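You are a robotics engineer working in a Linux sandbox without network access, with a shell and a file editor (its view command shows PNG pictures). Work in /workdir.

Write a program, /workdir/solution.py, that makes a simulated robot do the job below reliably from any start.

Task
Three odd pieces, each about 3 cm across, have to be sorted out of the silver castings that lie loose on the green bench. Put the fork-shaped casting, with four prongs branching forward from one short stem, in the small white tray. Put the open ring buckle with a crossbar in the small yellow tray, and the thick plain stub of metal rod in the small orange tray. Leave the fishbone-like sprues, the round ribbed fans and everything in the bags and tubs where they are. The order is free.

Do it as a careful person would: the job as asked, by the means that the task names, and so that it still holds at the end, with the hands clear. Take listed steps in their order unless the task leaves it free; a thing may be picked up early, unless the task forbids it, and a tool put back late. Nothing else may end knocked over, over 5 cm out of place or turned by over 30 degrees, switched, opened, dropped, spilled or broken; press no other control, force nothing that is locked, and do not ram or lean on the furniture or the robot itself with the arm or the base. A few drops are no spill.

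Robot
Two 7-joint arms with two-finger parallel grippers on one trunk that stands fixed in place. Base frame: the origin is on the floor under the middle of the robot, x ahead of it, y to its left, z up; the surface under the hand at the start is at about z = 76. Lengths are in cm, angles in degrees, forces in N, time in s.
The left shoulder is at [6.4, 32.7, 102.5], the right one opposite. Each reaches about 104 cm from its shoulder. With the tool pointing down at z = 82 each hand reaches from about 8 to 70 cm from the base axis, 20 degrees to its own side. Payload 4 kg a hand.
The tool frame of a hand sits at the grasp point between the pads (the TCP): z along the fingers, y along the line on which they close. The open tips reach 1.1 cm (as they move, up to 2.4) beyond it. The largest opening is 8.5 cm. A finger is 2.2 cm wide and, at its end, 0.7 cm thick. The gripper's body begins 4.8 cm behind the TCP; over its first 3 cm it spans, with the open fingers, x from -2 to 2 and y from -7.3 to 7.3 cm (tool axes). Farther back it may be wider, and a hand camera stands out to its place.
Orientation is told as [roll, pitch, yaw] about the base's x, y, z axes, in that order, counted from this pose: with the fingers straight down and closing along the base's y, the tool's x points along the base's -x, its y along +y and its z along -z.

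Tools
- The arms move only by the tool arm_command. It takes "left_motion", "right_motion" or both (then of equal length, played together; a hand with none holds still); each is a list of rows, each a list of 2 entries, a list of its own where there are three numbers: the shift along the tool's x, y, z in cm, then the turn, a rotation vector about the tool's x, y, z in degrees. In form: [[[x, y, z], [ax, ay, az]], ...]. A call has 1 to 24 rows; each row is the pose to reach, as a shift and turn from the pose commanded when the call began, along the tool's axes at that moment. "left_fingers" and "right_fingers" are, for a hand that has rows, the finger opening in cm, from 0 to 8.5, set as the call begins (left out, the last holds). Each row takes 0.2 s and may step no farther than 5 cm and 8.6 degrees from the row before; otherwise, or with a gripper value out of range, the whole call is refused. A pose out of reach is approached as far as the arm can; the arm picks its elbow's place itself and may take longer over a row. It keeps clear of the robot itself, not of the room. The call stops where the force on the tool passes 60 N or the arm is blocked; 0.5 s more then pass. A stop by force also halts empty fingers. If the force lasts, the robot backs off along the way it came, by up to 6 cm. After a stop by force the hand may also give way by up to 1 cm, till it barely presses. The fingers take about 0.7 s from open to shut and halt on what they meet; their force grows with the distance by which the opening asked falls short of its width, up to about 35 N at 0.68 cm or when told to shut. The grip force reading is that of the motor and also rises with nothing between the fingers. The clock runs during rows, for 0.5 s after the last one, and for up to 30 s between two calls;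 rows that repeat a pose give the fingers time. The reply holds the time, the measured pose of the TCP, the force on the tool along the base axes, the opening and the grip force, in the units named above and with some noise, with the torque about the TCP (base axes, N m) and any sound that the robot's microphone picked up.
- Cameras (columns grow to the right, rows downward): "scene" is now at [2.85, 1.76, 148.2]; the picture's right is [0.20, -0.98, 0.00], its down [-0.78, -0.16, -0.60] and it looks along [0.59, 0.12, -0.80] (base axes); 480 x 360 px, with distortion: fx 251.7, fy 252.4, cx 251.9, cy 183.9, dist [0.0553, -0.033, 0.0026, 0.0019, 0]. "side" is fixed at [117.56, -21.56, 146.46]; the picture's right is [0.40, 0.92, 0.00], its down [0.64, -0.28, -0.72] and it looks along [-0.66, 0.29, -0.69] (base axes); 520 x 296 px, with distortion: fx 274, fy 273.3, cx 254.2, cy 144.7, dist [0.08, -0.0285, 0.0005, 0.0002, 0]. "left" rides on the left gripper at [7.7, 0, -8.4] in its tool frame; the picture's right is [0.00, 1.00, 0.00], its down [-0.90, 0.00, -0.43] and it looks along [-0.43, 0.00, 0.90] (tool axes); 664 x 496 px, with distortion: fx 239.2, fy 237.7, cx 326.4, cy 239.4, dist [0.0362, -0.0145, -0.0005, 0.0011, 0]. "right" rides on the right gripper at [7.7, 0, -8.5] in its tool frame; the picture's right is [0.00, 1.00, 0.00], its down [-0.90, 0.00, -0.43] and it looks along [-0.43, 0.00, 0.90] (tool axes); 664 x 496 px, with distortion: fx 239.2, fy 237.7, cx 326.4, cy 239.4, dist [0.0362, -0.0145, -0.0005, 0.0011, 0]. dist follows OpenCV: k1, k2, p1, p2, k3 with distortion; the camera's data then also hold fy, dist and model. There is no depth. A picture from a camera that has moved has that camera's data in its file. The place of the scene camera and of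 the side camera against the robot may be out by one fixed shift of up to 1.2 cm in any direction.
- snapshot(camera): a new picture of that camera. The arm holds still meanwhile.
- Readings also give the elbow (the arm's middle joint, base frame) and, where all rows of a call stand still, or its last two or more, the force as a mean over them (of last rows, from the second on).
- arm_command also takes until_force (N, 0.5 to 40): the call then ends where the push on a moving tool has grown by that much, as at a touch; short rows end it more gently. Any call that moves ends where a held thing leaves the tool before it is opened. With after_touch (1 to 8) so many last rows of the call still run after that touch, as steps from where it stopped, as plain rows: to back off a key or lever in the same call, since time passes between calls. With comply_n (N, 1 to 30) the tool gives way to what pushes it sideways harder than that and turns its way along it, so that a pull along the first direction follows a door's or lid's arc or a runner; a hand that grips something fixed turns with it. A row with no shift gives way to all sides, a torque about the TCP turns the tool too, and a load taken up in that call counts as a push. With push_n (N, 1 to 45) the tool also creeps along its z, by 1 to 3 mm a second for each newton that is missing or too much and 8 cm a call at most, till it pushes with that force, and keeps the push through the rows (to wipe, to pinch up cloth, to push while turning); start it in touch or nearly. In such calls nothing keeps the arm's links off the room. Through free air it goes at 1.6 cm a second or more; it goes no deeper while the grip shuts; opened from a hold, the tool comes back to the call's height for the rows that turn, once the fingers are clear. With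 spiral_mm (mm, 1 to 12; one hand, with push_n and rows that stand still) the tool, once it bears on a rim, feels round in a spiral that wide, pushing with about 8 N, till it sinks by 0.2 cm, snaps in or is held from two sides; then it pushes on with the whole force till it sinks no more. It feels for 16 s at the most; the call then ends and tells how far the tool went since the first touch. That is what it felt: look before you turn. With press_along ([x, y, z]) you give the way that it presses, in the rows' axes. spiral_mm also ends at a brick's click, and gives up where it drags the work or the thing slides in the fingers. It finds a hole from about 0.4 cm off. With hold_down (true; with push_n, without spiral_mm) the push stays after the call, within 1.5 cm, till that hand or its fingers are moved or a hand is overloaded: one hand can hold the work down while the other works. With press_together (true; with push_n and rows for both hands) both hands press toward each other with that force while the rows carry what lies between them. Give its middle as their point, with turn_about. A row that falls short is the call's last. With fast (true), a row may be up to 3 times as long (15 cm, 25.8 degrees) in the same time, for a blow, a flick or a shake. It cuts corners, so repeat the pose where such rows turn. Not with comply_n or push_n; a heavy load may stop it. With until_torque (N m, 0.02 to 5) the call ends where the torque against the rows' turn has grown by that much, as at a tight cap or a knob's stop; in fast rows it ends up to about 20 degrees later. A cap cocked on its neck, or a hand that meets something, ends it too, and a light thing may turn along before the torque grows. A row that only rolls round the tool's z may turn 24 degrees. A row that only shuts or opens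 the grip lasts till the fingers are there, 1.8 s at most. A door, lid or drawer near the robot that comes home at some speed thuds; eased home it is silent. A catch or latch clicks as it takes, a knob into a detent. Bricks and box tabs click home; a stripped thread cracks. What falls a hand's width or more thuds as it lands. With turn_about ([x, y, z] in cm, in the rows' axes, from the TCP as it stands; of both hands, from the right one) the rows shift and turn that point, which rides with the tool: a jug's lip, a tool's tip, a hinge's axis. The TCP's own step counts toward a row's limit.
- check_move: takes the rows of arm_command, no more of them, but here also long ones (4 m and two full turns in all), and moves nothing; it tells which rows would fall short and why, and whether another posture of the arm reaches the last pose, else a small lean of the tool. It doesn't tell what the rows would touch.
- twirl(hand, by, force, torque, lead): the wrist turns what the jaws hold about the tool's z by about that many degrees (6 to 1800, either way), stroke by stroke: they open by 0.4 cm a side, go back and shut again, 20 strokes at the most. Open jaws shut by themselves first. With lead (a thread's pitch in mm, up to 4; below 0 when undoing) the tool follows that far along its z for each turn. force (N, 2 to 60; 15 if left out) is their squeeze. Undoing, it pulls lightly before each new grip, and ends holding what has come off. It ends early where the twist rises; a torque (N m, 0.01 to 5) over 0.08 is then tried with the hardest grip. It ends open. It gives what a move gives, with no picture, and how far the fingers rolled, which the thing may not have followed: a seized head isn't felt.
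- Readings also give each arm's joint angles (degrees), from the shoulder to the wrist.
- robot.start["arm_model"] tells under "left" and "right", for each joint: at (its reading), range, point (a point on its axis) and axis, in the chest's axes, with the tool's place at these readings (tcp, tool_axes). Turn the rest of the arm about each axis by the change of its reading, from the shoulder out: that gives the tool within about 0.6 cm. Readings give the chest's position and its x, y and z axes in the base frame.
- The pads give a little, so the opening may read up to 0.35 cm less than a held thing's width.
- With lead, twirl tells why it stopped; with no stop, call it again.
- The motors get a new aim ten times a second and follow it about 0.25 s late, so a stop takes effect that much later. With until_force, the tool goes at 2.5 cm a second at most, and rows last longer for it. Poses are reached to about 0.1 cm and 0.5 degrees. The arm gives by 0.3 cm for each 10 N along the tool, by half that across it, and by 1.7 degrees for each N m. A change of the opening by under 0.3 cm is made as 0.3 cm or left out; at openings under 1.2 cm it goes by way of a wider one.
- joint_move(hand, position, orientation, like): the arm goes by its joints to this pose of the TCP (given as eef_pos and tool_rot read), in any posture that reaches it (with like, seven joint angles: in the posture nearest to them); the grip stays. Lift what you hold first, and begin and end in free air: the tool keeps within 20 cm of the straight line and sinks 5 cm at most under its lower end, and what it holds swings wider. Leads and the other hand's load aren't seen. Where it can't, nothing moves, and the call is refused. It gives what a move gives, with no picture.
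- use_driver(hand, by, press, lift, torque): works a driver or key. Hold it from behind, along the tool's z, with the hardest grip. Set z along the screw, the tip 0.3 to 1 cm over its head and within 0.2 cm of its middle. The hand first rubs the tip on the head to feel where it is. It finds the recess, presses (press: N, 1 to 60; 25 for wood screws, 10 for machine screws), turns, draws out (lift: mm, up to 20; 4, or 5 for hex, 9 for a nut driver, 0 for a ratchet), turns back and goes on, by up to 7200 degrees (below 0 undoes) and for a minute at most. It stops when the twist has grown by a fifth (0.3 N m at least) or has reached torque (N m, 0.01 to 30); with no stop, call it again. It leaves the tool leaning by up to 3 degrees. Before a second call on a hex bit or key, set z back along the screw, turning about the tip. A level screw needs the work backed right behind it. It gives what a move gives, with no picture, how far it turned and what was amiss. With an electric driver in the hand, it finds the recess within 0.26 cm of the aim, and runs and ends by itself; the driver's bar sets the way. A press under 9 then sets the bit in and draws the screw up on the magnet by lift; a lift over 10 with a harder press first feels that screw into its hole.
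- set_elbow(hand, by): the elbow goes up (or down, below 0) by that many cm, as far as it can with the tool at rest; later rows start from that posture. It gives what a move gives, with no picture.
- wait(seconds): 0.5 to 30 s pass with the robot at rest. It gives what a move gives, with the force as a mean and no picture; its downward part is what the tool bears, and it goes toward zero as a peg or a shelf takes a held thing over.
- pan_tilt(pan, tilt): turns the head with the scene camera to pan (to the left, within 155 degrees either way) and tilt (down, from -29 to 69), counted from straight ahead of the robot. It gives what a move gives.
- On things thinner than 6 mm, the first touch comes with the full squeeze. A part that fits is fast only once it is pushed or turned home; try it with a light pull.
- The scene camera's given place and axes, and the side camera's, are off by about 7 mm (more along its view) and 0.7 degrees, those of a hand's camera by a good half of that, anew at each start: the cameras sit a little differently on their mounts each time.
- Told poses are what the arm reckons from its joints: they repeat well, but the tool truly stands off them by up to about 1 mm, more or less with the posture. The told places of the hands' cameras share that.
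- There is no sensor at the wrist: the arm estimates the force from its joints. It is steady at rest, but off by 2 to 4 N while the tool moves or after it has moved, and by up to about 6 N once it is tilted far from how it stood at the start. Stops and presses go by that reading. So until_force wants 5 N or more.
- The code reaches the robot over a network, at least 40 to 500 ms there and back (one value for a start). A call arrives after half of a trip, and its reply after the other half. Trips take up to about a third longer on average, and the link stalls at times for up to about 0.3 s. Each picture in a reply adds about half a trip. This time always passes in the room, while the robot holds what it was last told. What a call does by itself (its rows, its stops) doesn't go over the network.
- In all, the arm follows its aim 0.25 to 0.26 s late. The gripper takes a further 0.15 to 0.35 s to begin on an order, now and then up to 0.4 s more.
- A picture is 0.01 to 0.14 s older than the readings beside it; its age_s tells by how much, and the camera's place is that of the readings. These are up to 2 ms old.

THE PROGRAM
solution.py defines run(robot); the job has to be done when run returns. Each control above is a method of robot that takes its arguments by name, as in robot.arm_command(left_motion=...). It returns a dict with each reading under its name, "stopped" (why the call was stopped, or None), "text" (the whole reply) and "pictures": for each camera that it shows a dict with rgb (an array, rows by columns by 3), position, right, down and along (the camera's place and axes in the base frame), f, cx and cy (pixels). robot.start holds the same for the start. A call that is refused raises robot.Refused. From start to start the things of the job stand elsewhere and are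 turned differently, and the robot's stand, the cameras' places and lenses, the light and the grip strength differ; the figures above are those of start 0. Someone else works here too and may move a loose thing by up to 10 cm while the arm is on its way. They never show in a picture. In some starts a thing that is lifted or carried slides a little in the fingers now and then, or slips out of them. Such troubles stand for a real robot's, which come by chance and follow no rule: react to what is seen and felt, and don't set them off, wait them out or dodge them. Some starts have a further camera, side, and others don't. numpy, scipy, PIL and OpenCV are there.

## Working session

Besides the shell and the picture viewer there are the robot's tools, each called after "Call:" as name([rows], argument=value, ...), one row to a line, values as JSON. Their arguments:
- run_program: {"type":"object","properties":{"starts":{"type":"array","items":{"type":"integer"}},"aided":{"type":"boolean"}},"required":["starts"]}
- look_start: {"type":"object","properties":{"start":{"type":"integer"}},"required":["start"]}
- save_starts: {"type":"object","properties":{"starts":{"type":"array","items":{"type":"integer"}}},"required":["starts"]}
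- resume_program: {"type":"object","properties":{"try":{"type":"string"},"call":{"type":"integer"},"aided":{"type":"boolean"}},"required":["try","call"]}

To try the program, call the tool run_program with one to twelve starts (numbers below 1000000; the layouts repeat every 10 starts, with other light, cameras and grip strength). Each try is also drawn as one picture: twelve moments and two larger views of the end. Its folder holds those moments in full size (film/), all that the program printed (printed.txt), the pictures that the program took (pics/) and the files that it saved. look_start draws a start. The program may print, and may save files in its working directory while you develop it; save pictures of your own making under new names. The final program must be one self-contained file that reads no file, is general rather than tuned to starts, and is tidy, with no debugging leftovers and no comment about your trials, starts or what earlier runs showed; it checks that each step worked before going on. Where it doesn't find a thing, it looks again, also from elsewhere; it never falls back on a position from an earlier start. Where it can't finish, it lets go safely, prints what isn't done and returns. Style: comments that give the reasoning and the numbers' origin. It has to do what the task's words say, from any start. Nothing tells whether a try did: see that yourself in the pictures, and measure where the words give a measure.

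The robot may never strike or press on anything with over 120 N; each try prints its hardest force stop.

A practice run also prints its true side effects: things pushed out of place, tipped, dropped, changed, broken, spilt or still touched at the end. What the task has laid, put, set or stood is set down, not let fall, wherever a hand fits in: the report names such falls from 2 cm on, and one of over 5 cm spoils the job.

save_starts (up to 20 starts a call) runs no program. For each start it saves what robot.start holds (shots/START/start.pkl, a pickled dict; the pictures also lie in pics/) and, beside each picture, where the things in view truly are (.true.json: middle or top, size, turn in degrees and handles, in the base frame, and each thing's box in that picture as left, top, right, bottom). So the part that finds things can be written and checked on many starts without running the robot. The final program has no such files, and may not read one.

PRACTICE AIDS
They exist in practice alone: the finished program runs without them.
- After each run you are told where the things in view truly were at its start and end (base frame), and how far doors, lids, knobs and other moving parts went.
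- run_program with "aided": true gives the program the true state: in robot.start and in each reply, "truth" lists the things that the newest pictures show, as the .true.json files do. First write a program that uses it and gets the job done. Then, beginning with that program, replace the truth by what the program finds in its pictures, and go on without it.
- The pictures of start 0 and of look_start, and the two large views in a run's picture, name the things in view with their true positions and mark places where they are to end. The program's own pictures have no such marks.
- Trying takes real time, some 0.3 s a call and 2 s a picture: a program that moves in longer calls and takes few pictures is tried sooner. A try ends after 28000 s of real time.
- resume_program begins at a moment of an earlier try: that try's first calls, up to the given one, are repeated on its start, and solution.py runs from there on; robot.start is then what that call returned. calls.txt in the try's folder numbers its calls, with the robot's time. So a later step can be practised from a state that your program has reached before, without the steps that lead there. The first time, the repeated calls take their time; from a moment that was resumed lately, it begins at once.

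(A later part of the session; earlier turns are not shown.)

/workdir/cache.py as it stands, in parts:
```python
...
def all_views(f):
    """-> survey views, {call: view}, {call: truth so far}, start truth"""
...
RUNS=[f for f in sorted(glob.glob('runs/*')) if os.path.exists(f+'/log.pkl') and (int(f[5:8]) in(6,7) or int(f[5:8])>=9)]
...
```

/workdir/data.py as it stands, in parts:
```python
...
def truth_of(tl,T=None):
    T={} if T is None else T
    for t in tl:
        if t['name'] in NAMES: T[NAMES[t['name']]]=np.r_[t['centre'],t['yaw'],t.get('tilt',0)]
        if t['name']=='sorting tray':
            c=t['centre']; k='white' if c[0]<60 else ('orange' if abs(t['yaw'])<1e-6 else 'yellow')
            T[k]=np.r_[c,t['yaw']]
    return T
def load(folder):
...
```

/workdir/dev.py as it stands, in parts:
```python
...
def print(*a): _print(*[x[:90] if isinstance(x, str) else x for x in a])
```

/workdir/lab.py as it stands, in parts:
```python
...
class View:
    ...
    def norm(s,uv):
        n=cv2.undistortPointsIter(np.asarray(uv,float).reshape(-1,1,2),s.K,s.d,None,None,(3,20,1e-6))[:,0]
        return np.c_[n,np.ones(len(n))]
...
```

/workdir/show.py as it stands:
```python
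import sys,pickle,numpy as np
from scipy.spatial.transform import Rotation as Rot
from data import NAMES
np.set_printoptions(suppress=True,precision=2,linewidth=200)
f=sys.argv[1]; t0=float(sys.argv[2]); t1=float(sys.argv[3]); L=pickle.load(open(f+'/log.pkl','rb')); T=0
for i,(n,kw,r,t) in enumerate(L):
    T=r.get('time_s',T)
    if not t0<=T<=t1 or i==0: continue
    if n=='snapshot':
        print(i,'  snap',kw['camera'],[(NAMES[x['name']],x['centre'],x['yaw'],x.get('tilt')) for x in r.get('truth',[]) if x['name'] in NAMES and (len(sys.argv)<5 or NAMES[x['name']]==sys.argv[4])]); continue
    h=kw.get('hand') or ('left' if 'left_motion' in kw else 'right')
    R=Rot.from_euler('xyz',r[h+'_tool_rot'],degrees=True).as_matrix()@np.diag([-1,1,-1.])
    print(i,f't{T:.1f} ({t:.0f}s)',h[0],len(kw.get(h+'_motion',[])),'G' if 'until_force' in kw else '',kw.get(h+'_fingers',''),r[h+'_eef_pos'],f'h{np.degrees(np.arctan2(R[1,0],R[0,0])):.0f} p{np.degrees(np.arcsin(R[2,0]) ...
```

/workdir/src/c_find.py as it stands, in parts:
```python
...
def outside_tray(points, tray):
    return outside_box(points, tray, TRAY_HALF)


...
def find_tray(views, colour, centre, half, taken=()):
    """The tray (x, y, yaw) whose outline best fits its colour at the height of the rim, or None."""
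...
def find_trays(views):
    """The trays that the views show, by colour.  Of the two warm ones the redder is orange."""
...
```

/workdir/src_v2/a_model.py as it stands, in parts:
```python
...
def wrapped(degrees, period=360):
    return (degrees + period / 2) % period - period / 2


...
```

Call:
run_program(starts=[60,61,62,63,64,65,66,67,68,69], aided=true)

```text
start 60: the program ran to its end; ended at 261 s after 99 calls; force stops 0; side effects: none; picture: runs/013_start60/film.png
truly, at the start (base frame, cm): four-prong sprue middle [72.4, 15.4, 76.2], turned 174.0 degrees; sorting tray middle [47.0, 22.7, 77.6], turned 114.0 degrees; runner stub middle [75.5, 13.5, 76.3], turned -87.0 degrees; sorting tray middle [84.0, -8.0, 77.6], turned 0.0 degrees; ring buckle middle [74.3, 3.2, 76.2], turned -94.0 degrees; sorting tray middle [84.4, 6.9, 77.6], turned -174.0 degrees; short hoop sprue middle [50.8, -16.5, 77.4], turned -51.0 degrees; long stud sprue middle [51.7, -11.2, 77.7], turned -162.0 degrees; hoop sprue middle [50.7, -14.1, 77.1], turned -97.0 degrees; hoop sprue middle [53.3, -12.6, 77.7], turned -30.0 degrees; short hoop sprue middle [48.7, -13.1, 76.6], turned 12.0 degrees; large fan pendant middle [55.8, 38.2, 78.0], turned 80.0 degrees; short hoop sprue middle [48.1, -7.4, 76.8], turned -175.0 degrees; bud sprue middle [45.1, -7.3, 76.5], turned 31.0 degrees; long stud sprue middle [50.7, -14.2, 76.5], turned 111.0 degrees; short hoop sprue middle [48.8, -10.5, 76.2], turned -13.0 degrees
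truly, at the end (base frame, cm): four-prong sprue middle [46.9, 22.8, 76.4], turned 137.0 degrees; sorting tray middle [47.0, 22.7, 77.6], turned 114.0 degrees; runner stub middle [82.9, -8.1, 76.6], turned -26.0 degrees; sorting tray middle [84.0, -8.0, 77.6], turned 0.0 degrees; ring buckle middle [84.5, 7.0, 76.4], turned -82.0 degrees; sorting tray middle [84.4, 6.9, 77.6], turned -174.0 degrees; stud sprue middle [46.4, -36.5, 76.9], turned 62.0 degrees; stud sprue middle [46.4, -37.5, 76.6], turned -78.0 degrees; stud sprue middle [46.2, -37.3, 76.2], turned 123.0 degrees; stud sprue middle [45.1, -33.7, 76.9], turned -114.0 degrees; stud sprue middle [45.1, -34.4, 76.6], turned -78.0 degrees; stud sprue middle [45.7, -34.2, 76.2], turned -64.0 degrees; flat plastic pouch middle [49.1, -35.3, 76.9]; large fan pendant middle [55.9, 46.9, 78.8], turned -92.0 degrees; stud sprue middle [51.7, -35.8, 77.2], turned 160.0 degrees; large fan pendant middle [56.1, 46.8, 78.4], turned 160.0 degrees
  survey w[ 47.   22.8 114. ] y[84.5  7.   6. ] o[84.2 -8.   0. ] rod [75.6 13.6 94. ] ring[ 74.5   3.2 266. ] fork[ 72.5  15.5 173. ]
  t52 ring buckle left turn 0 [ 74.5   3.2 266. ] [-4.  8.] 0 0.0
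ring buckle: set down in the yellow tray
  t115 rod stub left turn 90 [75.6 13.6 94. ] [-86.   6.] 0 0.0
rod stub: set down in the orange tray
  t152 fork left turn 0 [ 72.5  15.5 173. ] [-97. -18.] 0 0.0
fork: set down in the white tray
  survey w[ 47.   22.8 114. ] y[84.5  7.   6. ] o[84. -8.  0.] rod [ 83.1  -8.  154. ] ring[ 84.8   7.4 278. ] fork[ 46.7  22.9 142. ]
rod stub: is in the orange tray
ring buckle: is in the yellow tray
fork: is in the white tray
real 685 in calls 468 calls 100

start 61: the program ran to its end; ended at 244 s after 101 calls; force stops 0; side effects: none; picture: runs/013_start61/film.png
truly, at the start (base frame, cm): four-prong sprue middle [69.7, -8.4, 76.2], turned -168.0 degrees; sorting tray middle [39.9, 20.7, 77.6], turned -66.0 degrees; runner stub middle [73.6, 13.1, 76.3], turned 95.0 degrees; sorting tray middle [79.0, -8.0, 77.6], turned 0.0 degrees; ring buckle middle [69.5, 4.9, 76.2], turned 175.0 degrees; sorting tray middle [81.0, 6.0, 77.6], turned -90.0 degrees; long stud sprue middle [46.7, -11.2, 77.7], turned -162.0 degrees; hoop sprue middle [48.3, -12.6, 77.7], turned -30.0 degrees; short hoop sprue middle [45.8, -16.5, 77.4], turned -51.0 degrees; hoop sprue middle [45.7, -14.1, 77.1], turned -97.0 degrees; short hoop sprue middle [43.7, -13.1, 76.6], turned 12.0 degrees; hoop sprue middle [47.6, -16.3, 76.7], turned -39.0 degrees; stud sprue middle [52.2, -8.9, 77.6], turned 101.0 degrees; long stud sprue middle [45.7, -14.2, 76.5], turned 111.0 degrees; short hoop sprue middle [43.1, -7.4, 76.8], turned -175.0 degrees; bud sprue middle [50.4, -12.5, 76.9], turned 92.0 degrees
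truly, at the end (base frame, cm): sorting tray middle [39.9, 20.7, 77.6], turned -66.0 degrees; runner stub middle [79.0, -8.1, 76.6], turned 156.0 degrees; sorting tray middle [79.0, -8.0, 77.6], turned 0.0 degrees; ring buckle middle [80.9, 6.0, 76.4], turned 92.0 degrees; sorting tray middle [81.0, 6.0, 77.6], turned -90.0 degrees; stud sprue middle [41.4, -36.5, 76.9], turned 62.0 degrees; stud sprue middle [41.4, -37.5, 76.6], turned -78.0 degrees; stud sprue middle [41.2, -37.3, 76.2], turned 123.0 degrees; large fan pendant middle [50.9, 47.0, 78.8], turned -92.0 degrees; stud sprue middle [40.1, -33.7, 76.9], turned -114.0 degrees; stud sprue middle [40.1, -34.4, 76.6], turned -78.0 degrees; large fan pendant middle [51.1, 46.8, 78.4], turned 160.0 degrees; large fan pendant middle [51.0, 46.9, 78.0], turned -9.0 degrees; flat plastic pouch middle [44.1, -35.3, 76.9]; stud sprue middle [40.7, -34.2, 76.2], turned -64.0 degrees; large fan pendant middle [50.9, 46.9, 77.6], turned -75.0 degrees
  survey w[ 40.   20.8 114. ] y[81.  6. 90.] o[79. -8.  0.] rod [73.7 13.2 96. ] ring[ 69.6   5.  176. ] fork[ 69.8  -8.4 191. ]
  t47 ring buckle left turn 0 [ 69.6   5.  176. ] [86.  0.] 0 0.0
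ring buckle: set down in the yellow tray
  t109 rod stub left turn 90 [73.7 13.2 96. ] [-84.   8.] 0 0.0
rod stub: set down in the orange tray
  t142 fork right turn 90 [ 69.8  -8.4 191. ] [11.  0.] 0.7 0.0
fork: set down in the white tray
  survey w[ 40.   20.8 114. ] y[81.  6. 90.] o[79. -8.  0.] rod [ 79.1  -8.1 156. ] ring[81.1  6.2 92. ] fork[ 40.1  20.9 167. ]
rod stub: is in the orange tray
ring buckle: is in the yellow tray
fork: is in the white tray
real 534 in calls 367 calls 102

start 62: the program ran to its end; ended at 250 s after 103 calls; force stops 0; side effects: none; picture: runs/013_start62/film.png
truly, at the start (base frame, cm): four-prong sprue middle [64.4, 0.3, 76.2], turned 89.0 degrees; sorting tray middle [36.7, 12.1, 77.6], turned -119.0 degrees; runner stub middle [64.0, -13.7, 76.3], turned 109.0 degrees; sorting tray middle [74.0, -18.0, 77.6], turned 0.0 degrees; ring buckle middle [68.6, -1.4, 76.2], turned 113.0 degrees; sorting tray middle [76.0, -4.0, 77.6], turned -90.0 degrees; hoop sprue middle [43.3, -22.6, 77.7], turned -30.0 degrees; bud sprue middle [49.2, -22.9, 77.2], turned 149.0 degrees; stud sprue middle [47.2, -18.9, 77.6], turned 101.0 degrees; long stud sprue middle [47.7, -27.0, 76.9], turned 74.0 degrees; bud sprue middle [45.4, -22.5, 76.9], turned 92.0 degrees; long stud sprue middle [41.7, -21.2, 77.7], turned -162.0 degrees; hoop sprue middle [47.7, -21.3, 76.9], turned -177.0 degrees; bud sprue middle [47.6, -23.7, 76.5], turned -25.0 degrees; short hoop sprue middle [46.4, -26.0, 76.5], turned 25.0 degrees; short hoop sprue middle [50.0, -27.3, 76.6], turned -172.0 degrees
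truly, at the end (base frame, cm): four-prong sprue middle [37.8, 11.6, 76.4], turned 77.0 degrees; sorting tray middle [36.7, 12.1, 77.6], turned -119.0 degrees; runner stub middle [74.1, -18.1, 76.6], turned 109.0 degrees; sorting tray middle [74.0, -18.0, 77.6], turned 0.0 degrees; ring buckle middle [76.0, -4.1, 76.4], turned 113.0 degrees; sorting tray middle [76.0, -4.0, 77.6], turned -90.0 degrees; stud sprue middle [36.4, -46.5, 76.9], turned 62.0 degrees; stud sprue middle [35.1, -43.7, 76.9], turned -114.0 degrees; stud sprue middle [35.1, -44.4, 76.6], turned -78.0 degrees; flat plastic pouch middle [39.1, -45.3, 76.9]; stud sprue middle [36.4, -47.5, 76.6], turned -78.0 degrees; stud sprue middle [40.9, -43.2, 77.2], turned 25.0 degrees; stud sprue middle [41.7, -45.8, 77.2], turned 160.0 degrees; stud sprue middle [35.7, -44.2, 76.2], turned -64.0 degrees; stud sprue middle [36.2, -47.3, 76.2], turned 123.0 degrees; stud sprue middle [41.2, -44.4, 76.8], turned -136.0 degrees
  survey w[36.8 12.  63. ] y[76. -4. 90.] o[ 74. -18.   0.] rod [ 64.  -13.7 109. ] ring[ 68.7  -1.4 113. ] fork[64.5  0.2 88. ]
  t48 rod stub right turn 90 [ 64.  -13.7 109. ] [109. -10.] 0 0.0
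rod stub: set down in the orange tray
  t116 fork left turn 0 [64.5  0.2 88. ] [-2.  0.] 0 0.0
fork: set down in the white tray
  t159 ring buckle right turn 0 [ 68.7  -1.4 113. ] [23.  2.] 0 0.0
ring buckle: set down in the yellow tray
  survey w[36.5 12.  63. ] y[76. -4. 90.] o[ 74. -18.   0.] rod [ 74.2 -18.1 109. ] ring[ 76.1  -4.1 114. ] fork[37.5 11.5 71. ]
rod stub: is in the orange tray
ring buckle: is in the yellow tray
fork: is in the white tray
real 600 in calls 420 calls 104

start 63: the program ran to its end; ended at 326 s after 133 calls; force stops 0; side effects: none; picture: runs/013_start63/film.png
truly, at the start (base frame, cm): sorting tray middle [42.3, 17.8, 77.6], turned 11.0 degrees; runner stub middle [70.6, 0.2, 76.3], turned -18.0 degrees; sorting tray middle [79.0, -13.0, 77.6], turned 0.0 degrees; ring buckle middle [69.6, -4.3, 76.2], turned -171.0 degrees; sorting tray middle [81.0, 1.0, 77.6], turned -90.0 degrees; large fan pendant middle [50.8, 33.2, 78.0], turned 80.0 degrees; large fan pendant middle [58.4, 28.5, 79.1], turned -88.0 degrees; large fan pendant middle [50.9, 33.3, 77.7], turned -128.0 degrees; large fan pendant middle [58.8, 28.7, 78.7], turned 63.0 degrees; large fan pendant middle [50.9, 33.1, 77.3], turned -91.0 degrees; large fan pendant middle [58.5, 28.9, 78.4], turned 41.0 degrees; large fan pendant middle [58.2, 28.6, 78.0], turned 131.0 degrees; large fan pendant middle [50.9, 33.0, 76.9], turned 47.0 degrees; large fan pendant middle [62.3, 31.0, 80.2], turned 123.0 degrees; large fan pendant middle [50.9, 33.1, 76.6], turned -52.0 degrees; large fan pendant middle [58.5, 28.8, 77.6], turned -84.0 degrees
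truly, at the end (base frame, cm): sorting tray middle [42.3, 17.8, 77.6], turned 11.0 degrees; runner stub middle [79.0, -12.7, 76.6], turned -18.0 degrees; sorting tray middle [79.0, -13.0, 77.6], turned 0.0 degrees; ring buckle middle [81.1, 1.0, 76.4], turned -87.0 degrees; sorting tray middle [81.0, 1.0, 77.6], turned -90.0 degrees; stud sprue middle [41.4, -41.5, 76.9], turned 62.0 degrees; stud sprue middle [41.4, -42.5, 76.6], turned -78.0 degrees; stud sprue middle [40.1, -38.7, 76.9], turned -114.0 degrees; stud sprue middle [40.1, -39.4, 76.6], turned -78.0 degrees; stud sprue middle [41.2, -42.3, 76.2], turned 123.0 degrees; flat plastic pouch middle [44.1, -40.3, 76.9]; stud sprue middle [40.7, -39.2, 76.2], turned -64.0 degrees; stud sprue middle [46.7, -40.8, 77.2], turned 160.0 degrees; stud sprue middle [45.9, -38.2, 77.2], turned 25.0 degrees; large fan pendant middle [50.9, 42.0, 78.8], turned -92.0 degrees; stud sprue middle [46.2, -39.4, 76.8], turned -136.0 degrees
  survey w[42.2 17.8 12. ] y[81.  1. 90.] o[ 79. -13.   0.] rod [ 70.6   0.2 161. ] ring[ 69.6  -4.4 189. ] fork[ 72.6   9.3 281. ]
  t50 rod stub right turn 90 [ 70.6   0.2 161. ] [-19.   4.] 0 0.0
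rod stub: the fingers closed on nothing
  t108 ring buckle right turn 0 [ 69.6  -4.4 189. ] [-81.   0.] 0 0.0
ring buckle: set down in the yellow tray
  t146 fork left turn 0 [ 72.5   9.2 281. ] [11.  8.] 0 0.0
fork: stopped in row 6 (left hand): the held thing left the tool; the commanded pose is no
  t186 fork left turn 0 [ 71.9   3.1 283. ] [13.  4.] 0 0.0
fork: set down in the white tray
  t228 rod stub right turn 0 [ 69.7   8.8 150. ] [60. 12.] 0 0.0
rod stub: set down in the orange tray
  survey w[42.2 17.8 12. ] y[81.  1. 90.] o[ 79. -13.   0.] rod [ 79.1 -12.8 161. ] ring[ 81.2   1.  274. ] fork[ 41.3  17.6 214. ]
rod stub: is in the orange tray
ring buckle: is in the yellow tray
fork: is in the white tray
real 987 in calls 800 calls 134

start 64: the program ran to its end; ended at 283 s after 115 calls; force stops 0; side effects: none; picture: runs/013_start64/film.png
truly, at the start (base frame, cm): sorting tray middle [46.8, 8.2, 77.6], turned 166.0 degrees; runner stub middle [73.5, -10.7, 76.3], turned 117.0 degrees; sorting tray middle [84.0, -18.0, 77.6], turned 0.0 degrees; ring buckle middle [74.3, -18.0, 76.2], turned 152.0 degrees; sorting tray middle [84.1, -2.6, 77.6], turned 71.0 degrees; short hoop sprue middle [50.8, -26.5, 77.4], turned -51.0 degrees; long stud sprue middle [51.7, -21.2, 77.7], turned -162.0 degrees; hoop sprue middle [53.3, -22.6, 77.7], turned -30.0 degrees; hoop sprue middle [50.7, -24.1, 77.1], turned -97.0 degrees; short hoop sprue middle [48.7, -23.1, 76.6], turned 12.0 degrees; hoop sprue middle [52.6, -26.3, 76.7], turned -39.0 degrees; long stud sprue middle [50.7, -24.2, 76.5], turned 111.0 degrees; hoop sprue middle [49.5, -28.4, 76.5], turned -126.0 degrees; short hoop sprue middle [48.3, -27.7, 76.2], turned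 -120.0 degrees; hoop sprue middle [51.6, -22.6, 76.2], turned -15.0 degrees; bud sprue middle [55.4, -22.5, 76.9], turned 92.0 degrees
truly, at the end (base frame, cm): four-prong sprue middle [46.8, 8.2, 76.4], turned -9.0 degrees; sorting tray middle [46.8, 8.2, 77.6], turned 166.0 degrees; runner stub middle [83.8, -18.0, 76.6], turned -170.0 degrees; sorting tray middle [84.0, -18.0, 77.6], turned 0.0 degrees; ring buckle middle [85.4, -3.2, 76.4], turned -178.0 degrees; sorting tray middle [84.1, -2.6, 77.6], turned 71.0 degrees; stud sprue middle [45.1, -43.7, 76.9], turned -114.0 degrees; stud sprue middle [45.1, -44.4, 76.6], turned -78.0 degrees; stud sprue middle [46.4, -46.5, 76.9], turned 62.0 degrees; stud sprue middle [46.4, -47.5, 76.6], turned -78.0 degrees; stud sprue middle [45.7, -44.2, 76.2], turned -64.0 degrees; stud sprue middle [46.2, -47.3, 76.2], turned 123.0 degrees; flat plastic pouch middle [49.1, -45.3, 76.9]; stud sprue middle [50.9, -43.2, 77.2], turned 25.0 degrees; stud sprue middle [51.7, -45.8, 77.2], turned 160.0 degrees; stud sprue middle [51.2, -44.4, 76.8], turned -136.0 degrees
  survey w[ 46.8   8.2 165. ] y[84.  -2.8 72. ] o[ 83.8 -18.    0. ] rod [ 73.4 -10.8 118. ] ring[ 74.3 -18.1 152. ] fork[75.   3.4 -4. ]
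  t48 rod stub right turn 90 [ 73.4 -10.8 118. ] [-62.   0.] 0 0.0
rod stub: set down in the orange tray
  t118 ring buckle right turn 90 [ 74.3 -18.1 152. ] [-28.   4.] 0 0.0
ring buckle: set down in the yellow tray
  t152 fork right turn 0 [75.   3.4 -4. ] [86. 28.] 0 0.0
fork: the fingers closed on nothing
  t178 fork left turn 0 [ 69.8   3.3 351. ] [-99.  -2.] 0 0.0
fork: set down in the white tray
  survey w[ 46.8   8.2 165. ] y[84.  -2.8 72. ] o[ 83.8 -18.    0. ] rod [ 83.8 -18.1  11. ] ring[ 85.5  -3.3 184. ] fork[ 46.6   8.2 349. ]
rod stub: is in the orange tray
ring buckle: is in the yellow tray
fork: is in the white tray
real 689 in calls 470 calls 116

start 65: the program ran to its end; ended at 259 s after 101 calls; force stops 0; side effects: none; picture: runs/013_start65/film.png
truly, at the start (base frame, cm): four-prong sprue middle [67.7, 4.9, 76.2], turned -7.0 degrees; sorting tray middle [42.0, 13.2, 77.6], turned -102.0 degrees; runner stub middle [67.3, -4.0, 76.3], turned -92.0 degrees; sorting tray middle [79.0, -18.0, 77.6], turned 0.0 degrees; ring buckle middle [70.0, -12.0, 76.2], turned -90.0 degrees; sorting tray middle [77.7, -2.5, 77.6], turned -116.0 degrees; long stud sprue middle [46.7, -21.2, 77.7], turned -162.0 degrees; hoop sprue middle [48.3, -22.6, 77.7], turned -30.0 degrees; short hoop sprue middle [43.1, -17.4, 76.8], turned -175.0 degrees; short hoop sprue middle [41.7, -14.0, 77.0], turned 46.0 degrees; short hoop sprue middle [40.2, -12.7, 77.1], turned -148.0 degrees; short hoop sprue middle [46.9, -15.9, 77.1], turned 99.0 degrees; hoop sprue middle [45.7, -24.1, 77.1], turned -97.0 degrees; bud sprue middle [40.1, -17.3, 76.5], turned 31.0 degrees; hoop sprue middle [44.9, -14.5, 76.7], turned -59.0 degrees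; hoop sprue middle [42.7, -16.3, 76.4], turned -66.0 degrees
truly, at the end (base frame, cm): sorting tray middle [42.0, 13.2, 77.6], turned -102.0 degrees; runner stub middle [78.8, -18.0, 76.6], turned 4.0 degrees; sorting tray middle [79.0, -18.0, 77.6], turned 0.0 degrees; ring buckle middle [77.2, -3.8, 76.4], turned -101.0 degrees; sorting tray middle [77.7, -2.5, 77.6], turned -116.0 degrees; stud sprue middle [40.1, -43.7, 76.9], turned -114.0 degrees; stud sprue middle [41.4, -46.5, 76.9], turned 62.0 degrees; stud sprue middle [40.1, -44.4, 76.6], turned -78.0 degrees; stud sprue middle [41.4, -47.5, 76.6], turned -78.0 degrees; stud sprue middle [40.7, -44.2, 76.2], turned -64.0 degrees; stud sprue middle [41.2, -47.3, 76.2], turned 123.0 degrees; flat plastic pouch middle [44.1, -45.3, 76.9]; stud sprue middle [45.9, -43.2, 77.2], turned 25.0 degrees; stud sprue middle [46.7, -45.8, 77.2], turned 160.0 degrees; stud sprue middle [46.2, -44.4, 76.8], turned -136.0 degrees; stud sprue middle [47.2, -46.4, 76.8], turned 166.0 degrees
  survey w[42.  13.2 78. ] y[77.8 -2.5 63. ] o[ 78.8 -18.    0. ] rod [67.2 -4.  88. ] ring[ 69.9 -12.1 270. ] fork[67.6  5.  -8. ]
  t50 ring buckle right turn 0 [ 69.9 -12.1 270. ] [0. 0.] 0.35 0.0
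ring buckle: set down in the yellow tray
  t116 rod stub right turn 90 [67.2 -4.  88. ] [-92.  12.] 0 0.0
rod stub: set down in the orange tray
  t153 fork left turn 0 [67.6  5.  -8. ] [-98.  -2.] 0 0.0
fork: set down in the white tray
  survey w[42.  13.2 78. ] y[77.8 -2.5 63. ] o[ 79. -18.   0.] rod [ 78.7 -18.    4. ] ring[ 77.3  -3.8 257. ] fork[ 41.9  13.3 304. ]
rod stub: is in the orange tray
ring buckle: is in the yellow tray
fork: is in the white tray
real 714 in calls 519 calls 102

start 66: the program ran to its end; ended at 286 s after 116 calls; force stops 0; side effects: none; picture: runs/013_start66/film.png
truly, at the start (base frame, cm): four-prong sprue middle [62.4, 4.9, 76.2], turned -161.0 degrees; sorting tray middle [41.8, 15.6, 77.6], turned -179.0 degrees; runner stub middle [63.0, -1.0, 76.3], turned -90.0 degrees; sorting tray middle [74.0, -13.0, 77.6], turned 0.0 degrees; ring buckle middle [68.6, -5.7, 76.2], turned -143.0 degrees; sorting tray middle [74.2, 3.7, 77.6], turned 7.0 degrees; large fan pendant middle [57.3, 31.0, 80.2], turned 123.0 degrees; large fan pendant middle [60.5, 33.5, 80.6], turned 30.0 degrees; large fan pendant middle [53.4, 28.5, 79.1], turned -88.0 degrees; large fan pendant middle [55.4, 37.7, 80.4], turned -106.0 degrees; large fan pendant middle [53.8, 28.7, 78.7], turned 63.0 degrees; large fan pendant middle [60.2, 32.4, 79.8], turned 29.0 degrees; large plastic bag middle [54.3, 42.6, 82.8]; large fan pendant middle [53.5, 28.9, 78.4], turned 41.0 degrees; large fan pendant middle [53.5, 37.7, 79.8], turned 61.0 degrees; large fan pendant middle [53.4, 37.5, 79.4], turned -25.0 degrees
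truly, at the end (base frame, cm): sorting tray middle [41.8, 15.6, 77.6], turned -179.0 degrees; runner stub middle [73.8, -13.0, 76.6], turned -70.0 degrees; sorting tray middle [74.0, -13.0, 77.6], turned 0.0 degrees; ring buckle middle [72.5, 3.5, 76.4], turned 157.0 degrees; sorting tray middle [74.2, 3.7, 77.6], turned 7.0 degrees; stud sprue middle [36.4, -41.5, 76.9], turned 62.0 degrees; stud sprue middle [36.4, -42.5, 76.6], turned -78.0 degrees; stud sprue middle [35.1, -38.7, 76.9], turned -114.0 degrees; flat plastic pouch middle [39.1, -40.3, 76.9]; stud sprue middle [36.2, -42.3, 76.2], turned 123.0 degrees; large fan pendant middle [45.9, 42.0, 78.8], turned -92.0 degrees; stud sprue middle [35.1, -39.4, 76.6], turned -78.0 degrees; stud sprue middle [41.7, -40.8, 77.2], turned 160.0 degrees; large fan pendant middle [46.1, 41.8, 78.4], turned 160.0 degrees; stud sprue middle [40.9, -38.2, 77.2], turned 25.0 degrees; stud sprue middle [35.7, -39.2, 76.2], turned -64.0 degrees
  survey w[41.8 15.5  0. ] y[74.2  3.8  6. ] o[ 74. -13.   0.] rod [62.9 -1.1 90. ] ring[ 68.6  -5.8 216. ] fork[ 62.5   4.8 199. ]
  t49 rod stub right turn 90 [62.9 -1.1 90. ] [90.  0.] 0 0.0
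rod stub: the fingers closed on nothing
  t109 rod stub right turn 90 [64.2 -6.8 86. ] [-94.  12.] 0 0.0
rod stub: set down in the orange tray
  t147 fork left turn 90 [ 62.4   4.8 197. ] [17.  0.] 0 0.0
fork: set down in the white tray
  t191 ring buckle right turn 0 [ 68.5  -5.9 218. ] [128.   0.] -0.35 0.0
ring buckle: set down in the yellow tray
  survey w[41.8 15.5  0. ] y[74.2  3.8  6. ] o[ 74. -13.   0.] rod [ 73.8 -13.1 111. ] ring[ 72.8   3.5 159. ] fork[41.8 15.3 75. ]
rod stub: is in the orange tray
ring buckle: is in the yellow tray
fork: is in the white tray
real 673 in calls 448 calls 117

start 67: the program ran to its end; ended at 318 s after 137 calls; force stops 0; side effects: none; picture: runs/013_start67/film.png
truly, at the start (base frame, cm): four-prong sprue middle [63.4, 10.4, 76.2], turned -161.0 degrees; sorting tray middle [41.2, 15.9, 77.6], turned -6.0 degrees; runner stub middle [62.8, 0.0, 76.3], turned 83.0 degrees; sorting tray middle [74.0, -13.0, 77.6], turned 0.0 degrees; ring buckle middle [67.2, 8.7, 76.2], turned 69.0 degrees; sorting tray middle [73.8, 0.0, 77.6], turned 169.0 degrees; large fan pendant middle [53.4, 28.5, 79.1], turned -88.0 degrees; large fan pendant middle [53.7, 28.7, 78.7], turned 63.0 degrees; large fan pendant middle [57.3, 31.0, 80.2], turned 123.0 degrees; large fan pendant middle [53.5, 28.9, 78.4], turned 41.0 degrees; large fan pendant middle [53.1, 28.6, 78.0], turned 131.0 degrees; large fan pendant middle [53.5, 28.8, 77.6], turned -84.0 degrees; large fan pendant middle [53.4, 28.7, 77.3], turned 103.0 degrees; large fan pendant middle [60.5, 33.5, 80.6], turned 30.0 degrees; large fan pendant middle [45.8, 33.2, 78.0], turned 80.0 degrees; large fan pendant middle [53.5, 28.7, 76.9],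 turned 0.0 degrees
truly, at the end (base frame, cm): sorting tray middle [41.2, 15.9, 77.6], turned -5.0 degrees; runner stub middle [74.0, -12.9, 76.6], turned -167.0 degrees; sorting tray middle [74.0, -13.0, 77.6], turned 0.0 degrees; ring buckle middle [74.0, 0.0, 76.4], turned 178.0 degrees; sorting tray middle [73.8, 0.0, 77.6], turned 169.0 degrees; stud sprue middle [36.4, -41.5, 76.9], turned 62.0 degrees; stud sprue middle [36.4, -42.5, 76.6], turned -78.0 degrees; large fan pendant middle [45.9, 42.0, 78.8], turned -92.0 degrees; stud sprue middle [35.1, -38.7, 76.9], turned -114.0 degrees; flat plastic pouch middle [39.1, -40.3, 76.9]; stud sprue middle [36.2, -42.3, 76.2], turned 123.0 degrees; stud sprue middle [35.1, -39.4, 76.6], turned -78.0 degrees; large fan pendant middle [46.0, 41.9, 78.4], turned 161.0 degrees; stud sprue middle [41.7, -40.8, 77.2], turned 160.0 degrees; large fan pendant middle [46.0, 42.0, 78.0], turned -8.0 degrees; large plastic bag middle [54.3, 42.6, 82.8]
  survey w[ 41.2  15.8 174. ] y[ 73.8   0.  168. ] o[ 74.  -12.8   0. ] rod [62.8  0.1 84. ] ring[67.3  8.7 69. ] fork[ 63.5  10.5 197. ]
  t50 rod stub right turn 0 [62.8  0.1 84. ] [-6.  0.] 0 0.0
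rod stub: set down in the orange tray
  t120 ring buckle left turn 0 [67.3  8.7 69. ] [-21.   2.] 0 0.0
ring buckle: stopped in row 3 (left hand): the held thing left the tool; the commanded pos
  t153 ring buckle left turn 90 [69.   7.6 79. ] [-101.    0.] 0.35 0.0
ring buckle: set down in the yellow tray
  t189 fork left turn 0 [ 63.5  10.5 197. ] [-73.   0.] -0.7 0.0
fork: stopped in row 6 (left hand): the held thing left the tool; the commanded pose is no
  t219 fork left turn 0 [ 60.8   9.4 178. ] [-92.  -2.] 0 0.0
fork: set down in the white tray
  survey w[ 41.2  16.  174. ] y[ 73.8   0.  168. ] o[ 74.  -12.8   0. ] rod [ 74.1 -12.9  13. ] ring[ 74.1   0.  178. ] fork[ 41.6  15.8 169. ]
rod stub: is in the orange tray
ring buckle: is in the yellow tray
fork: is in the white tray
real 1073 in calls 890 calls 138

start 68: the program ran to its end; ended at 282 s after 102 calls; force stops 0; side effects: none; picture: runs/013_start68/film.png
truly, at the start (base frame, cm): four-prong sprue middle [73.1, -2.2, 76.2], turned -108.0 degrees; sorting tray middle [47.7, 15.3, 77.6], turned -84.0 degrees; runner stub middle [79.5, 9.3, 76.3], turned -92.0 degrees; sorting tray middle [84.0, -13.0, 77.6], turned 0.0 degrees; ring buckle middle [84.9, 9.5, 76.2], turned 55.0 degrees; sorting tray middle [85.9, -1.9, 77.6], turned -176.0 degrees; large fan pendant middle [55.8, 33.2, 78.0], turned 80.0 degrees; large fan pendant middle [55.9, 33.3, 77.7], turned -128.0 degrees; large fan pendant middle [55.9, 33.1, 77.3], turned -91.0 degrees; large fan pendant middle [55.9, 33.0, 76.9], turned 47.0 degrees; large fan pendant middle [55.9, 33.1, 76.6], turned -52.0 degrees; large fan pendant middle [55.9, 33.2, 76.2], turned 61.0 degrees; large fan pendant middle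 [63.4, 28.5, 79.1], turned -88.0 degrees; large fan pendant middle [63.7, 28.7, 78.7], turned 63.0 degrees; large fan pendant middle [63.5, 28.9, 78.4], turned 41.0 degrees; large fan pendant middle [63.1, 28.6, 78.0], turned 131.0 degrees
truly, at the end (base frame, cm): four-prong sprue middle [47.5, 15.2, 76.4], turned -96.0 degrees; sorting tray middle [47.7, 15.3, 77.6], turned -84.0 degrees; runner stub middle [84.0, -12.0, 76.6], turned -117.0 degrees; sorting tray middle [84.0, -13.0, 77.6], turned 0.0 degrees; ring buckle middle [86.0, -2.0, 76.4], turned 79.0 degrees; sorting tray middle [85.9, -1.9, 77.6], turned -176.0 degrees; stud sprue middle [46.4, -41.5, 76.9], turned 62.0 degrees; stud sprue middle [45.1, -38.7, 76.9], turned -114.0 degrees; stud sprue middle [46.4, -42.5, 76.6], turned -78.0 degrees; stud sprue middle [45.1, -39.4, 76.6], turned -78.0 degrees; stud sprue middle [46.2, -42.3, 76.2], turned 123.0 degrees; stud sprue middle [45.7, -39.2, 76.2], turned -64.0 degrees; flat plastic pouch middle [49.1, -40.3, 76.9]; stud sprue middle [50.9, -38.2, 77.2], turned 25.0 degrees; stud sprue middle [51.7, -40.8, 77.2], turned 160.0 degrees; stud sprue middle [51.2, -39.3, 76.8], turned -136.0 degrees
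  survey w[47.5 15.2 96. ] y[86. -2.  3.] o[ 84. -13.   0.] rod [79.4  9.3 88. ] ring[85.   9.6 54. ] fork[ 73.1  -2.2 251. ]
  t53 fork right turn 0 [ 73.1  -2.2 251. ] [-19.   8.] 0 0.0
fork: set down in the white tray
  t134 rod stub right turn 65 [79.4  9.3 88. ] [63. 36.] 0 0.0
rod stub: set down in the orange tray
  t171 ring buckle left turn 0 [85.   9.6 54. ] [-36.  24.] 0 0.0
ring buckle: set down in the yellow tray
  survey w[47.8 15.2 96. ] y[85.8 -2.   0. ] o[ 84. -13.   0.] rod [ 84.2 -12.1  62. ] ring[86.2 -2.1 79. ] fork[ 47.5  15.2 268. ]
rod stub: is in the orange tray
ring buckle: is in the yellow tray
fork: is in the white tray
real 830 in calls 623 calls 103

start 69: the program ran to its end; ended at 329 s after 149 calls; force stops 0; side effects: none; picture: runs/013_start69/film.png
truly, at the start (base frame, cm): four-prong sprue middle [76.1, 9.4, 76.2], turned 47.0 degrees; sorting tray middle [46.6, 14.1, 77.6], turned -95.0 degrees; runner stub middle [78.2, 6.7, 76.3], turned 4.0 degrees; sorting tray middle [84.0, -13.0, 77.6], turned 0.0 degrees; ring buckle middle [72.7, 0.4, 76.2], turned -103.0 degrees; sorting tray middle [86.0, 1.0, 77.6], turned -90.0 degrees; hoop sprue middle [53.3, -17.6, 77.7], turned -30.0 degrees; long stud sprue middle [51.7, -16.2, 77.7], turned -162.0 degrees; short hoop sprue middle [50.8, -21.5, 77.4], turned -51.0 degrees; hoop sprue middle [50.7, -19.1, 77.1], turned -97.0 degrees; stud sprue middle [57.2, -13.9, 77.6], turned 101.0 degrees; hoop sprue middle [52.6, -21.3, 76.7], turned -39.0 degrees; bud sprue middle [55.4, -17.5, 76.9], turned 92.0 degrees; short hoop sprue middle [48.7, -18.1, 76.6], turned 12.0 degrees; long stud sprue middle [50.7, -19.2, 76.5], turned 111.0 degrees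; hoop sprue middle [53.3, -15.9, 76.6], turned 112.0 degrees
truly, at the end (base frame, cm): four-prong sprue middle [46.3, 14.0, 76.4], turned -118.0 degrees; sorting tray middle [46.6, 14.1, 77.6], turned -95.0 degrees; runner stub middle [84.0, -13.4, 76.6], turned 5.0 degrees; sorting tray middle [84.3, -13.3, 77.6], turned 1.0 degrees; ring buckle middle [86.0, 1.1, 76.4], turned -84.0 degrees; sorting tray middle [86.0, 1.0, 77.6], turned -90.0 degrees; stud sprue middle [46.4, -41.5, 76.9], turned 62.0 degrees; stud sprue middle [45.1, -38.7, 76.9], turned -114.0 degrees; stud sprue middle [46.4, -42.5, 76.6], turned -78.0 degrees; stud sprue middle [45.1, -39.4, 76.6], turned -78.0 degrees; stud sprue middle [46.2, -42.3, 76.2], turned 123.0 degrees; stud sprue middle [45.7, -39.2, 76.2], turned -64.0 degrees; flat plastic pouch middle [49.1, -40.3, 76.9]; stud sprue middle [50.9, -38.2, 77.2], turned 25.0 degrees; stud sprue middle [51.7, -40.8, 77.2], turned 160.0 degrees; stud sprue middle [51.2, -39.4, 76.8], turned -136.0 degrees
  survey w[46.5 14.  90. ] y[86.  1. 90.] o[ 84. -13.   0.] rod [78.2  6.6  4. ] ring[ 72.8   0.3 257. ] fork[76.1  9.3 47. ]
  t44 ring buckle left turn 0 [ 72.8   0.3 257. ] [-13.   8.] 0 0.0
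ring buckle: the fingers closed on nothing
  t95 rod stub right turn 90 [78.2  6.6  4. ] [ 4. 24.] 0 0.0
rod stub: set down in the orange tray
  t140 fork left turn 0 [76.1  9.3 47. ] [-43.   8.] 0 0.0
fork: it slipped out of the fingers
  t173 ring buckle left turn 0 [ 78.8  -5.9 266. ] [-4. 24.] 0 -3.5
ring buckle: stopped in row 6 (left hand): the held thing left the tool; the commanded pos
  t205 ring buckle left turn 0 [ 78.6   0.2 298. ] [28. 30.] 0 0.0
ring buckle: set down in the yellow tray
  t234 fork left turn 0 [ 77.4  10.2 231. ] [-39.   8.] 0 0.0
fork: set down in the white tray
  survey w[46.5 14.  90. ] y[86.  1. 90.] o[ 84.2 -13.2   0. ] rod [ 84.1 -13.4   4. ] ring[ 86.3   1.1 276. ] fork[ 46.4  14.  244. ]
rod stub: is in the orange tray
ring buckle: is in the yellow tray
fork: is in the white tray
real 933 in calls 745 calls 150
```

```bash
cd /workdir && cat > ends.py <<'P'
import sys,glob,pickle,numpy as np
from data import *
for f in sorted(glob.glob(f'runs/{sys.argv[1]}*')):
    L=pickle.load(open(f+'/log.pkl','rb')); T={}
    for n,kw,r,t in L: truth_of(r.get('truth',[]),T)
    print(f,[(p,round(float(np.linalg.norm(T[p][:2]-T[c][:2])),1),float(T[p][2])) for p,c in(('fork','white'),('ring','yellow'),('stub','orange'))])
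P
python ends.py 013; python show.py runs/013_start67 132 145 ring; python show.py runs/013_start67 198 212 fork; python show.py runs/013_start69 150 166 fork; python show.py runs/013_start69 183 200 ring
```

```text
runs/013_start60 [('fork', 0.1, 76.4), ('ring', 0.1, 76.4), ('stub', 1.1, 76.6)]
runs/013_start61 [('fork', 0.1, 76.4), ('ring', 0.1, 76.4), ('stub', 0.1, 76.6)]
runs/013_start62 [('fork', 1.2, 76.4), ('ring', 0.1, 76.4), ('stub', 0.1, 76.6)]
runs/013_start63 [('fork', 1.1, 76.4), ('ring', 0.1, 76.4), ('stub', 0.3, 76.6)]
runs/013_start64 [('fork', 0.0, 76.4), ('ring', 1.4, 76.4), ('stub', 0.2, 76.6)]
runs/013_start65 [('fork', 0.0, 76.4), ('ring', 1.4, 76.4), ('stub', 0.2, 76.6)]
runs/013_start66 [('fork', 0.2, 76.4), ('ring', 1.7, 76.4), ('stub', 0.2, 76.6)]
runs/013_start67 [('fork', 0.1, 76.4), ('ring', 0.2, 76.4), ('stub', 0.1, 76.6)]
runs/013_start68 [('fork', 0.2, 76.4), ('ring', 0.1, 76.4), ('stub', 1.0, 76.6)]
runs/013_start69 [('fork', 0.3, 76.4), ('ring', 0.1, 76.4), ('stub', 0.4, 76.6)]
47 t133.8 (6s) l 1  3.2 [67.07, 8.78, 82.94] h-21 p2 F [-0.4, -1.9, 1.3] w 3.24 0.1 
48 t136.4 (23s) l 6 G  [67.13, 8.78, 78.83] h-21 p2 F [0.9, -2.4, -0.9] w 3.24 0.0 
49 t137.8 (9s) l 3 G  [67.27, 8.63, 78.38] h-21 p2 F [-0.9, -2.6, 2.3] w 3.24 0.3 
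50 t139.4 (13s) l 1  2.0500000000000003 [67.22, 8.68, 78.42] h-21 p2 F [0.7, 0.3, 0.9] w 2.36 18.0 
51 t140.6 (4s) l 2   [67.22, 8.68, 78.42] h-21 p2 F [0.7, 0.3, 0.8] w 2.36 18.0 
52 t142.6 (21s) l 6   [67.1, 8.77, 82.16] h-21 p2 F [-0.8, -1.8, -1.5] w 2.36 17.4 
82 t199.8 (36s) l 6 G  [63.62, 9.69, 78.8] h-73 p0 F [0.4, -0.9, -0.6] w 3.4 0.1 
83 t201.3 (21s) l 3 G  [63.74, 9.68, 78.32] h-73 p0 F [-0.6, -2.6, 1.5] w 3.4 0.1 
84 t203.7 (16s) l 1  2.2 [63.76, 9.64, 78.4] h-73 p0 F [-2.8, -3.1, 5.8] w 2.52 19.6 
85 t204.9 (4s) l 2   [63.76, 9.64, 78.4] h-73 p0 F [-2.7, -3.1, 5.7] w 2.52 19.0 
86 t206.8 (31s) l 6   [63.62, 9.71, 82.05] h-73 p-0 F [0.6, -2.8, -0.5] w 2.52 19.4 
87 t210.7 (24s) l 18   [58.18, 9.58, 82.36] h-94 p-5 F [1.4, -3.0, -0.8] w 2.24 0.0 row 6 (left hand): the held thing left the tool; 
58 t150.2 (2s) l 1  4.5 [72.81, 11.42, 97.11] h-43 p8 F [-0.7, 1.5, -0.6] w 4.49 0.1 
59 t156.7 (10s) l 5 G  [75.75, 9.52, 82.84] h-43 p8 F [-0.3, -0.8, -0.2] w 4.44 0.0 
60   snap left [('fork', [76.1, 9.4, 76.2], 47.0, 0)]
61 t158.2 (3s) l 1  3.4000000000000004 [75.75, 9.52, 82.89] h-43 p8 F [-0.4, -0.8, 0.0] w 3.37 0.0 
62 t160.6 (26s) l 6 G  [76.23, 9.1, 78.99] h-43 p8 F [-0.8, 0.9, 0.4] w 3.37 0.0 
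63 t161.9 (11s) l 3 G  [76.28, 9.12, 78.4] h-43 p8 F [-1.0, 1.6, 3.5] w 3.37 0.2 
64 t163.3 (5s) l 1  2.2 [76.3, 9.1, 78.48] h-43 p8 F [-0.6, 1.4, 3.9] w 2.49 18.7 
65 t164.4 (1s) l 2   [76.3, 9.1, 78.48] h-43 p8 F [-0.6, 1.5, 3.9] w 2.49 18.7 
77 t183.0 (2s) l 1  3.2 [76.56, -5.78, 83.04] h-4 p24 F [-0.3, 2.0, 0.6] w 3.23 0.0 
78 t187.6 (6s) l 11 G  [78.61, -5.88, 79.15] h-4 p24 F [-0.2, -0.8, -2.3] w 3.23 0.0 
79 t188.8 (2s) l 3 G  [78.7, -5.87, 78.52] h-4 p24 F [0.2, -0.2, 0.9] w 3.23 0.1 
80 t190.3 (2s) l 1  2.0500000000000003 [78.69, -5.7, 78.61] h-4 p24 F [0.1, 1.2, 2.5] w 2.31 19.3 
81 t191.4 (2s) l 2   [78.7, -5.72, 78.61] h-4 p24 F [0.2, 1.0, 2.4] w 2.31 19.6 
82 t194.6 (7s) l 9   [73.64, -5.6, 82.34] h-4 p24 F [0.5, -0.2, -1.0] w 2.31 18.1 
83 t197.6 (6s) l 7   [81.7, -0.36, 82.58] h-4 p33 F [0.1, 0.4, -0.7] w 2.0 0.0 row 6 (left hand): the held thing left the tool; 
84 t198.7 (2s) l 1  3.2 [81.7, -0.35, 82.62] h-4 p33 F [0.0, 0.4, -0.4] w 3.19 0.0 
```

```bash
cd /workdir && python show.py runs/013_start69 165 172 fork; python show.py runs/013_start67 143 148 ring;  for f in runs/010* runs/012* runs/013*; do echo $f $(grep -B1 -E "left the tool|slipped" $f/printed.txt | grep -E "^  t" | sed -E 's/ +/ /g; s/\[[^]]*\] \[/[/' | tr '\n' '|'); done
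```

```text
66 t166.6 (21s) l 6   [75.82, 9.37, 82.26] h-43 p8 F [1.3, 0.9, -0.6] w 1.91 0.0 row 6 (left hand): the held thing left the tool; 
67 t167.6 (4s) l 1  3.4000000000000004 [75.82, 9.37, 82.27] h-43 p8 F [1.3, 1.0, -0.5] w 3.43 0.0 
68 t169.5 (5s) l 6   [73.3, 11.14, 96.92] h-43 p8 F [-0.5, 0.2, -0.9] w 3.43 0.0 
69 t171.8 (2s) l 4   [67.3, 5.96, 96.95] h-19 p25 F [0.7, -0.4, -2.5] w 3.43 0.0 
70   snap left [('fork', [77.4, 10.3, 76.2], -128.0, 180)]
53 t145.4 (4s) l 13   [70.09, 5.24, 82.31] h-21 p2 F [-0.4, -2.6, -1.9] w 2.08 0.1 row 3 (left hand): the held thing left the tool; 
54 t146.8 (1s) l 1  3.2 [70.08, 5.19, 82.31] h-21 p2 F [1.8, -1.9, -2.5] w 3.2 0.1 
runs/010_start31 t98 ring buckle left turn 0 [73. 0.]|
runs/010_start32 t120 ring buckle right turn 0 [22. 4.]| t504 ring buckle left turn 90 [-98. 12.]|
runs/010_start34
runs/010_start35 t138 fork left turn 0 [-96. 0.]|
runs/010_start36 t44 rod stub right turn 90 [90. 2.]|
runs/010_start39
runs/010_start40
runs/010_start43 t156 fork left turn 90 [-79. 0.]|
runs/010_start47
runs/010_start48
runs/012_start50
runs/012_start51
runs/012_start52
runs/012_start53 t146 ring buckle right turn 90 [9. 0.] 0.35 0.0|
runs/012_start55 t133 fork left turn 0 [-96. -4.] 0 0.0|
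runs/012_start56 t184 ring buckle right turn 0 [122. 0.] -0.35 0.0|
runs/012_start58 t48 fork right turn 0 [-19. 8.] 0 0.0| t234 ring buckle left turn 90 [-21. 20.] 0 0.0|
runs/012_start59
runs/013_start60
runs/013_start61
runs/013_start62
runs/013_start63 t146 fork left turn 0 [11. 8.] 0 0.0|
runs/013_start64
runs/013_start65
runs/013_start66
runs/013_start67 t120 ring buckle left turn 0 [-21. 2.] 0 0.0| t189 fork left turn 0 [-73. 0.] -0.7 0.0|
runs/013_start68
runs/013_start69 t140 fork left turn 0 [-43. 8.] 0 0.0| t173 ring buckle left turn 0 [-4. 24.] 0 -3.5|
```

```bash
cd /workdir && cat > t39.py <<'P'
"""trays found again from single close views"""
exec(open('cache.py').read())
from multiprocessing import Pool
def one(f):
    cv2.setNumThreads(1)
    S,V,TT,T=all_views(f); out=[]; trays=find_trays(S); last=dict(T); prev=None
    for j,(i,v) in enumerate(V.items()):
        last={**last,**TT[i]}
        tr={c:np.r_[last[c][:2],last[c][3]] for c in trays if c in last}
        if prev:
            for c in tr:
                if c in prev and np.linalg.norm(tr[c][:2]-prev[c][:2])>2: print(f,i,'moved',c,prev[c],tr[c],'tcp',v.tool[0],v.opening)
        prev=tr
        if v.tool[0][2]>90 or abs(v.opening-4.5)>.2: continue
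        for c in tr:
            t=find_tray([v],'white' if c=='white' else 'warm',tr[c],11,[tr[o] for o in tr if o!=c])
            out.append((f[-2:],i,c,float(outside_tray(v.tool[0],tr[c])),None if t is None else (round(float(np.linalg.norm(t[:2]-tr[c][:2])),2),round(float(wrapped(t[2]-tr[c][2],180))))))
    return out
with Pool(2) as P: R=sum(P.map(one,[r for r in RUNS if int(r[5:8])>=9],1),[])
for lo,hi in((-9,4),(4,8),(8,15),(15,99)):
    A=[r for r in R if lo<r[3]<hi]; H=[r for r in A if r[4]]
    print(lo,hi,len(A),len(H),np.percentile([r[4][0] for r in H],[50,90,100]),[r for r in H if r[4][0]>.8 or abs(r[4][1])>6][:12])
P
time python t39.py
```

```text
runs/009_start37 28 moved yellow [ 73.8   0.  169. ] [ 76.7   0.1 167. ] tcp [62.93 -0.12 82.71] 4.51
runs/009_start37 36 moved yellow [ 76.7   0.1 167. ] [ 80.3   0.2 166. ] tcp [ 73.98 -13.29  82.35] 3.0
runs/012_start58 111 moved yellow [  85.9   -1.9 -176. ] [  76.    -2.4 -177. ] tcp [74.82  1.74 97.05] 3.23
-9 4 78 74 [0.25 0.35 2.66] [('62', 28, 'orange', 3.9399999999999977, (1.06, 0)), ('68', 46, 'yellow', 3.524084636523316, (2.66, 86))]
4 8 103 92 [0.25 0.75 3.01] [('33', 43, 'yellow', 6.799999999999997, (2.66, -90)), ('37', 28, 'yellow', 6.86758656013704, (1.27, 1)), ('31', 54, 'orange', 6.769999999999996, (1.03, 0)), ('36', 63, 'yellow', 4.740183496849848, (1.77, -1)), ('52', 47, 'orange', 4.039999999999999, (1.06, 0)), ('58', 133, 'yellow', 5.819295369428831, (3.01, 87)), ('59', 65, 'yellow', 6.6299999999999955, (1.52, 0)), ('62', 28, 'yellow', 7.939999999999998, (2.06, -90)), ('67', 80, 'yellow', 5.2489138000811675, (2.92, 89))]
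8 15 87 50 [0.56 1.52 3.35] [('30', 91, 'orange', 8.46, (2.3, -90)), ('32', 90, 'orange', 14.440000000000001, (1.0, 0)), ('32', 102, 'orange', 14.5, (1.0, 0)), ('32', 114, 'orange', 14.46, (1.0, 0)), ('32', 126, 'orange', 14.46, (1.0, 0)), ('32', 138, 'orange', 14.440000000000001, (1.0, 0)), ('52', 47, 'yellow', 8.04, (1.52, 0)), ('52', 65, 'orange', 12.129999999999999, (1.0, 0)), ('52', 103, 'orange', 12.440000000000001, (1.0, 0)), ('55', 158, 'yellow', 11.531439989505948, (1.52, 2)), ('59', 121, 'orange', 11.41, (1.77, -6)), ('59', 132, 'orange', 11.4, (1.75, -9))]
15 99 197 9 [1.   1.83 2.15] [('39', 46, 'orange', 15.420000000000002, (1.25, 0)), ('53', 120, 'yellow', 16.009706887447305, (2.15, 89)), ('55', 158, 'white', 17.95719450490858, (1.75, 12)), ('58', 117, 'orange', 17.310000000000002, (1.0, 0)), ('58', 133, 'orange', 16.75, (1.0, 0))]
real	2m46.355s
user	5m8.146s
sys	0m9.885s
```

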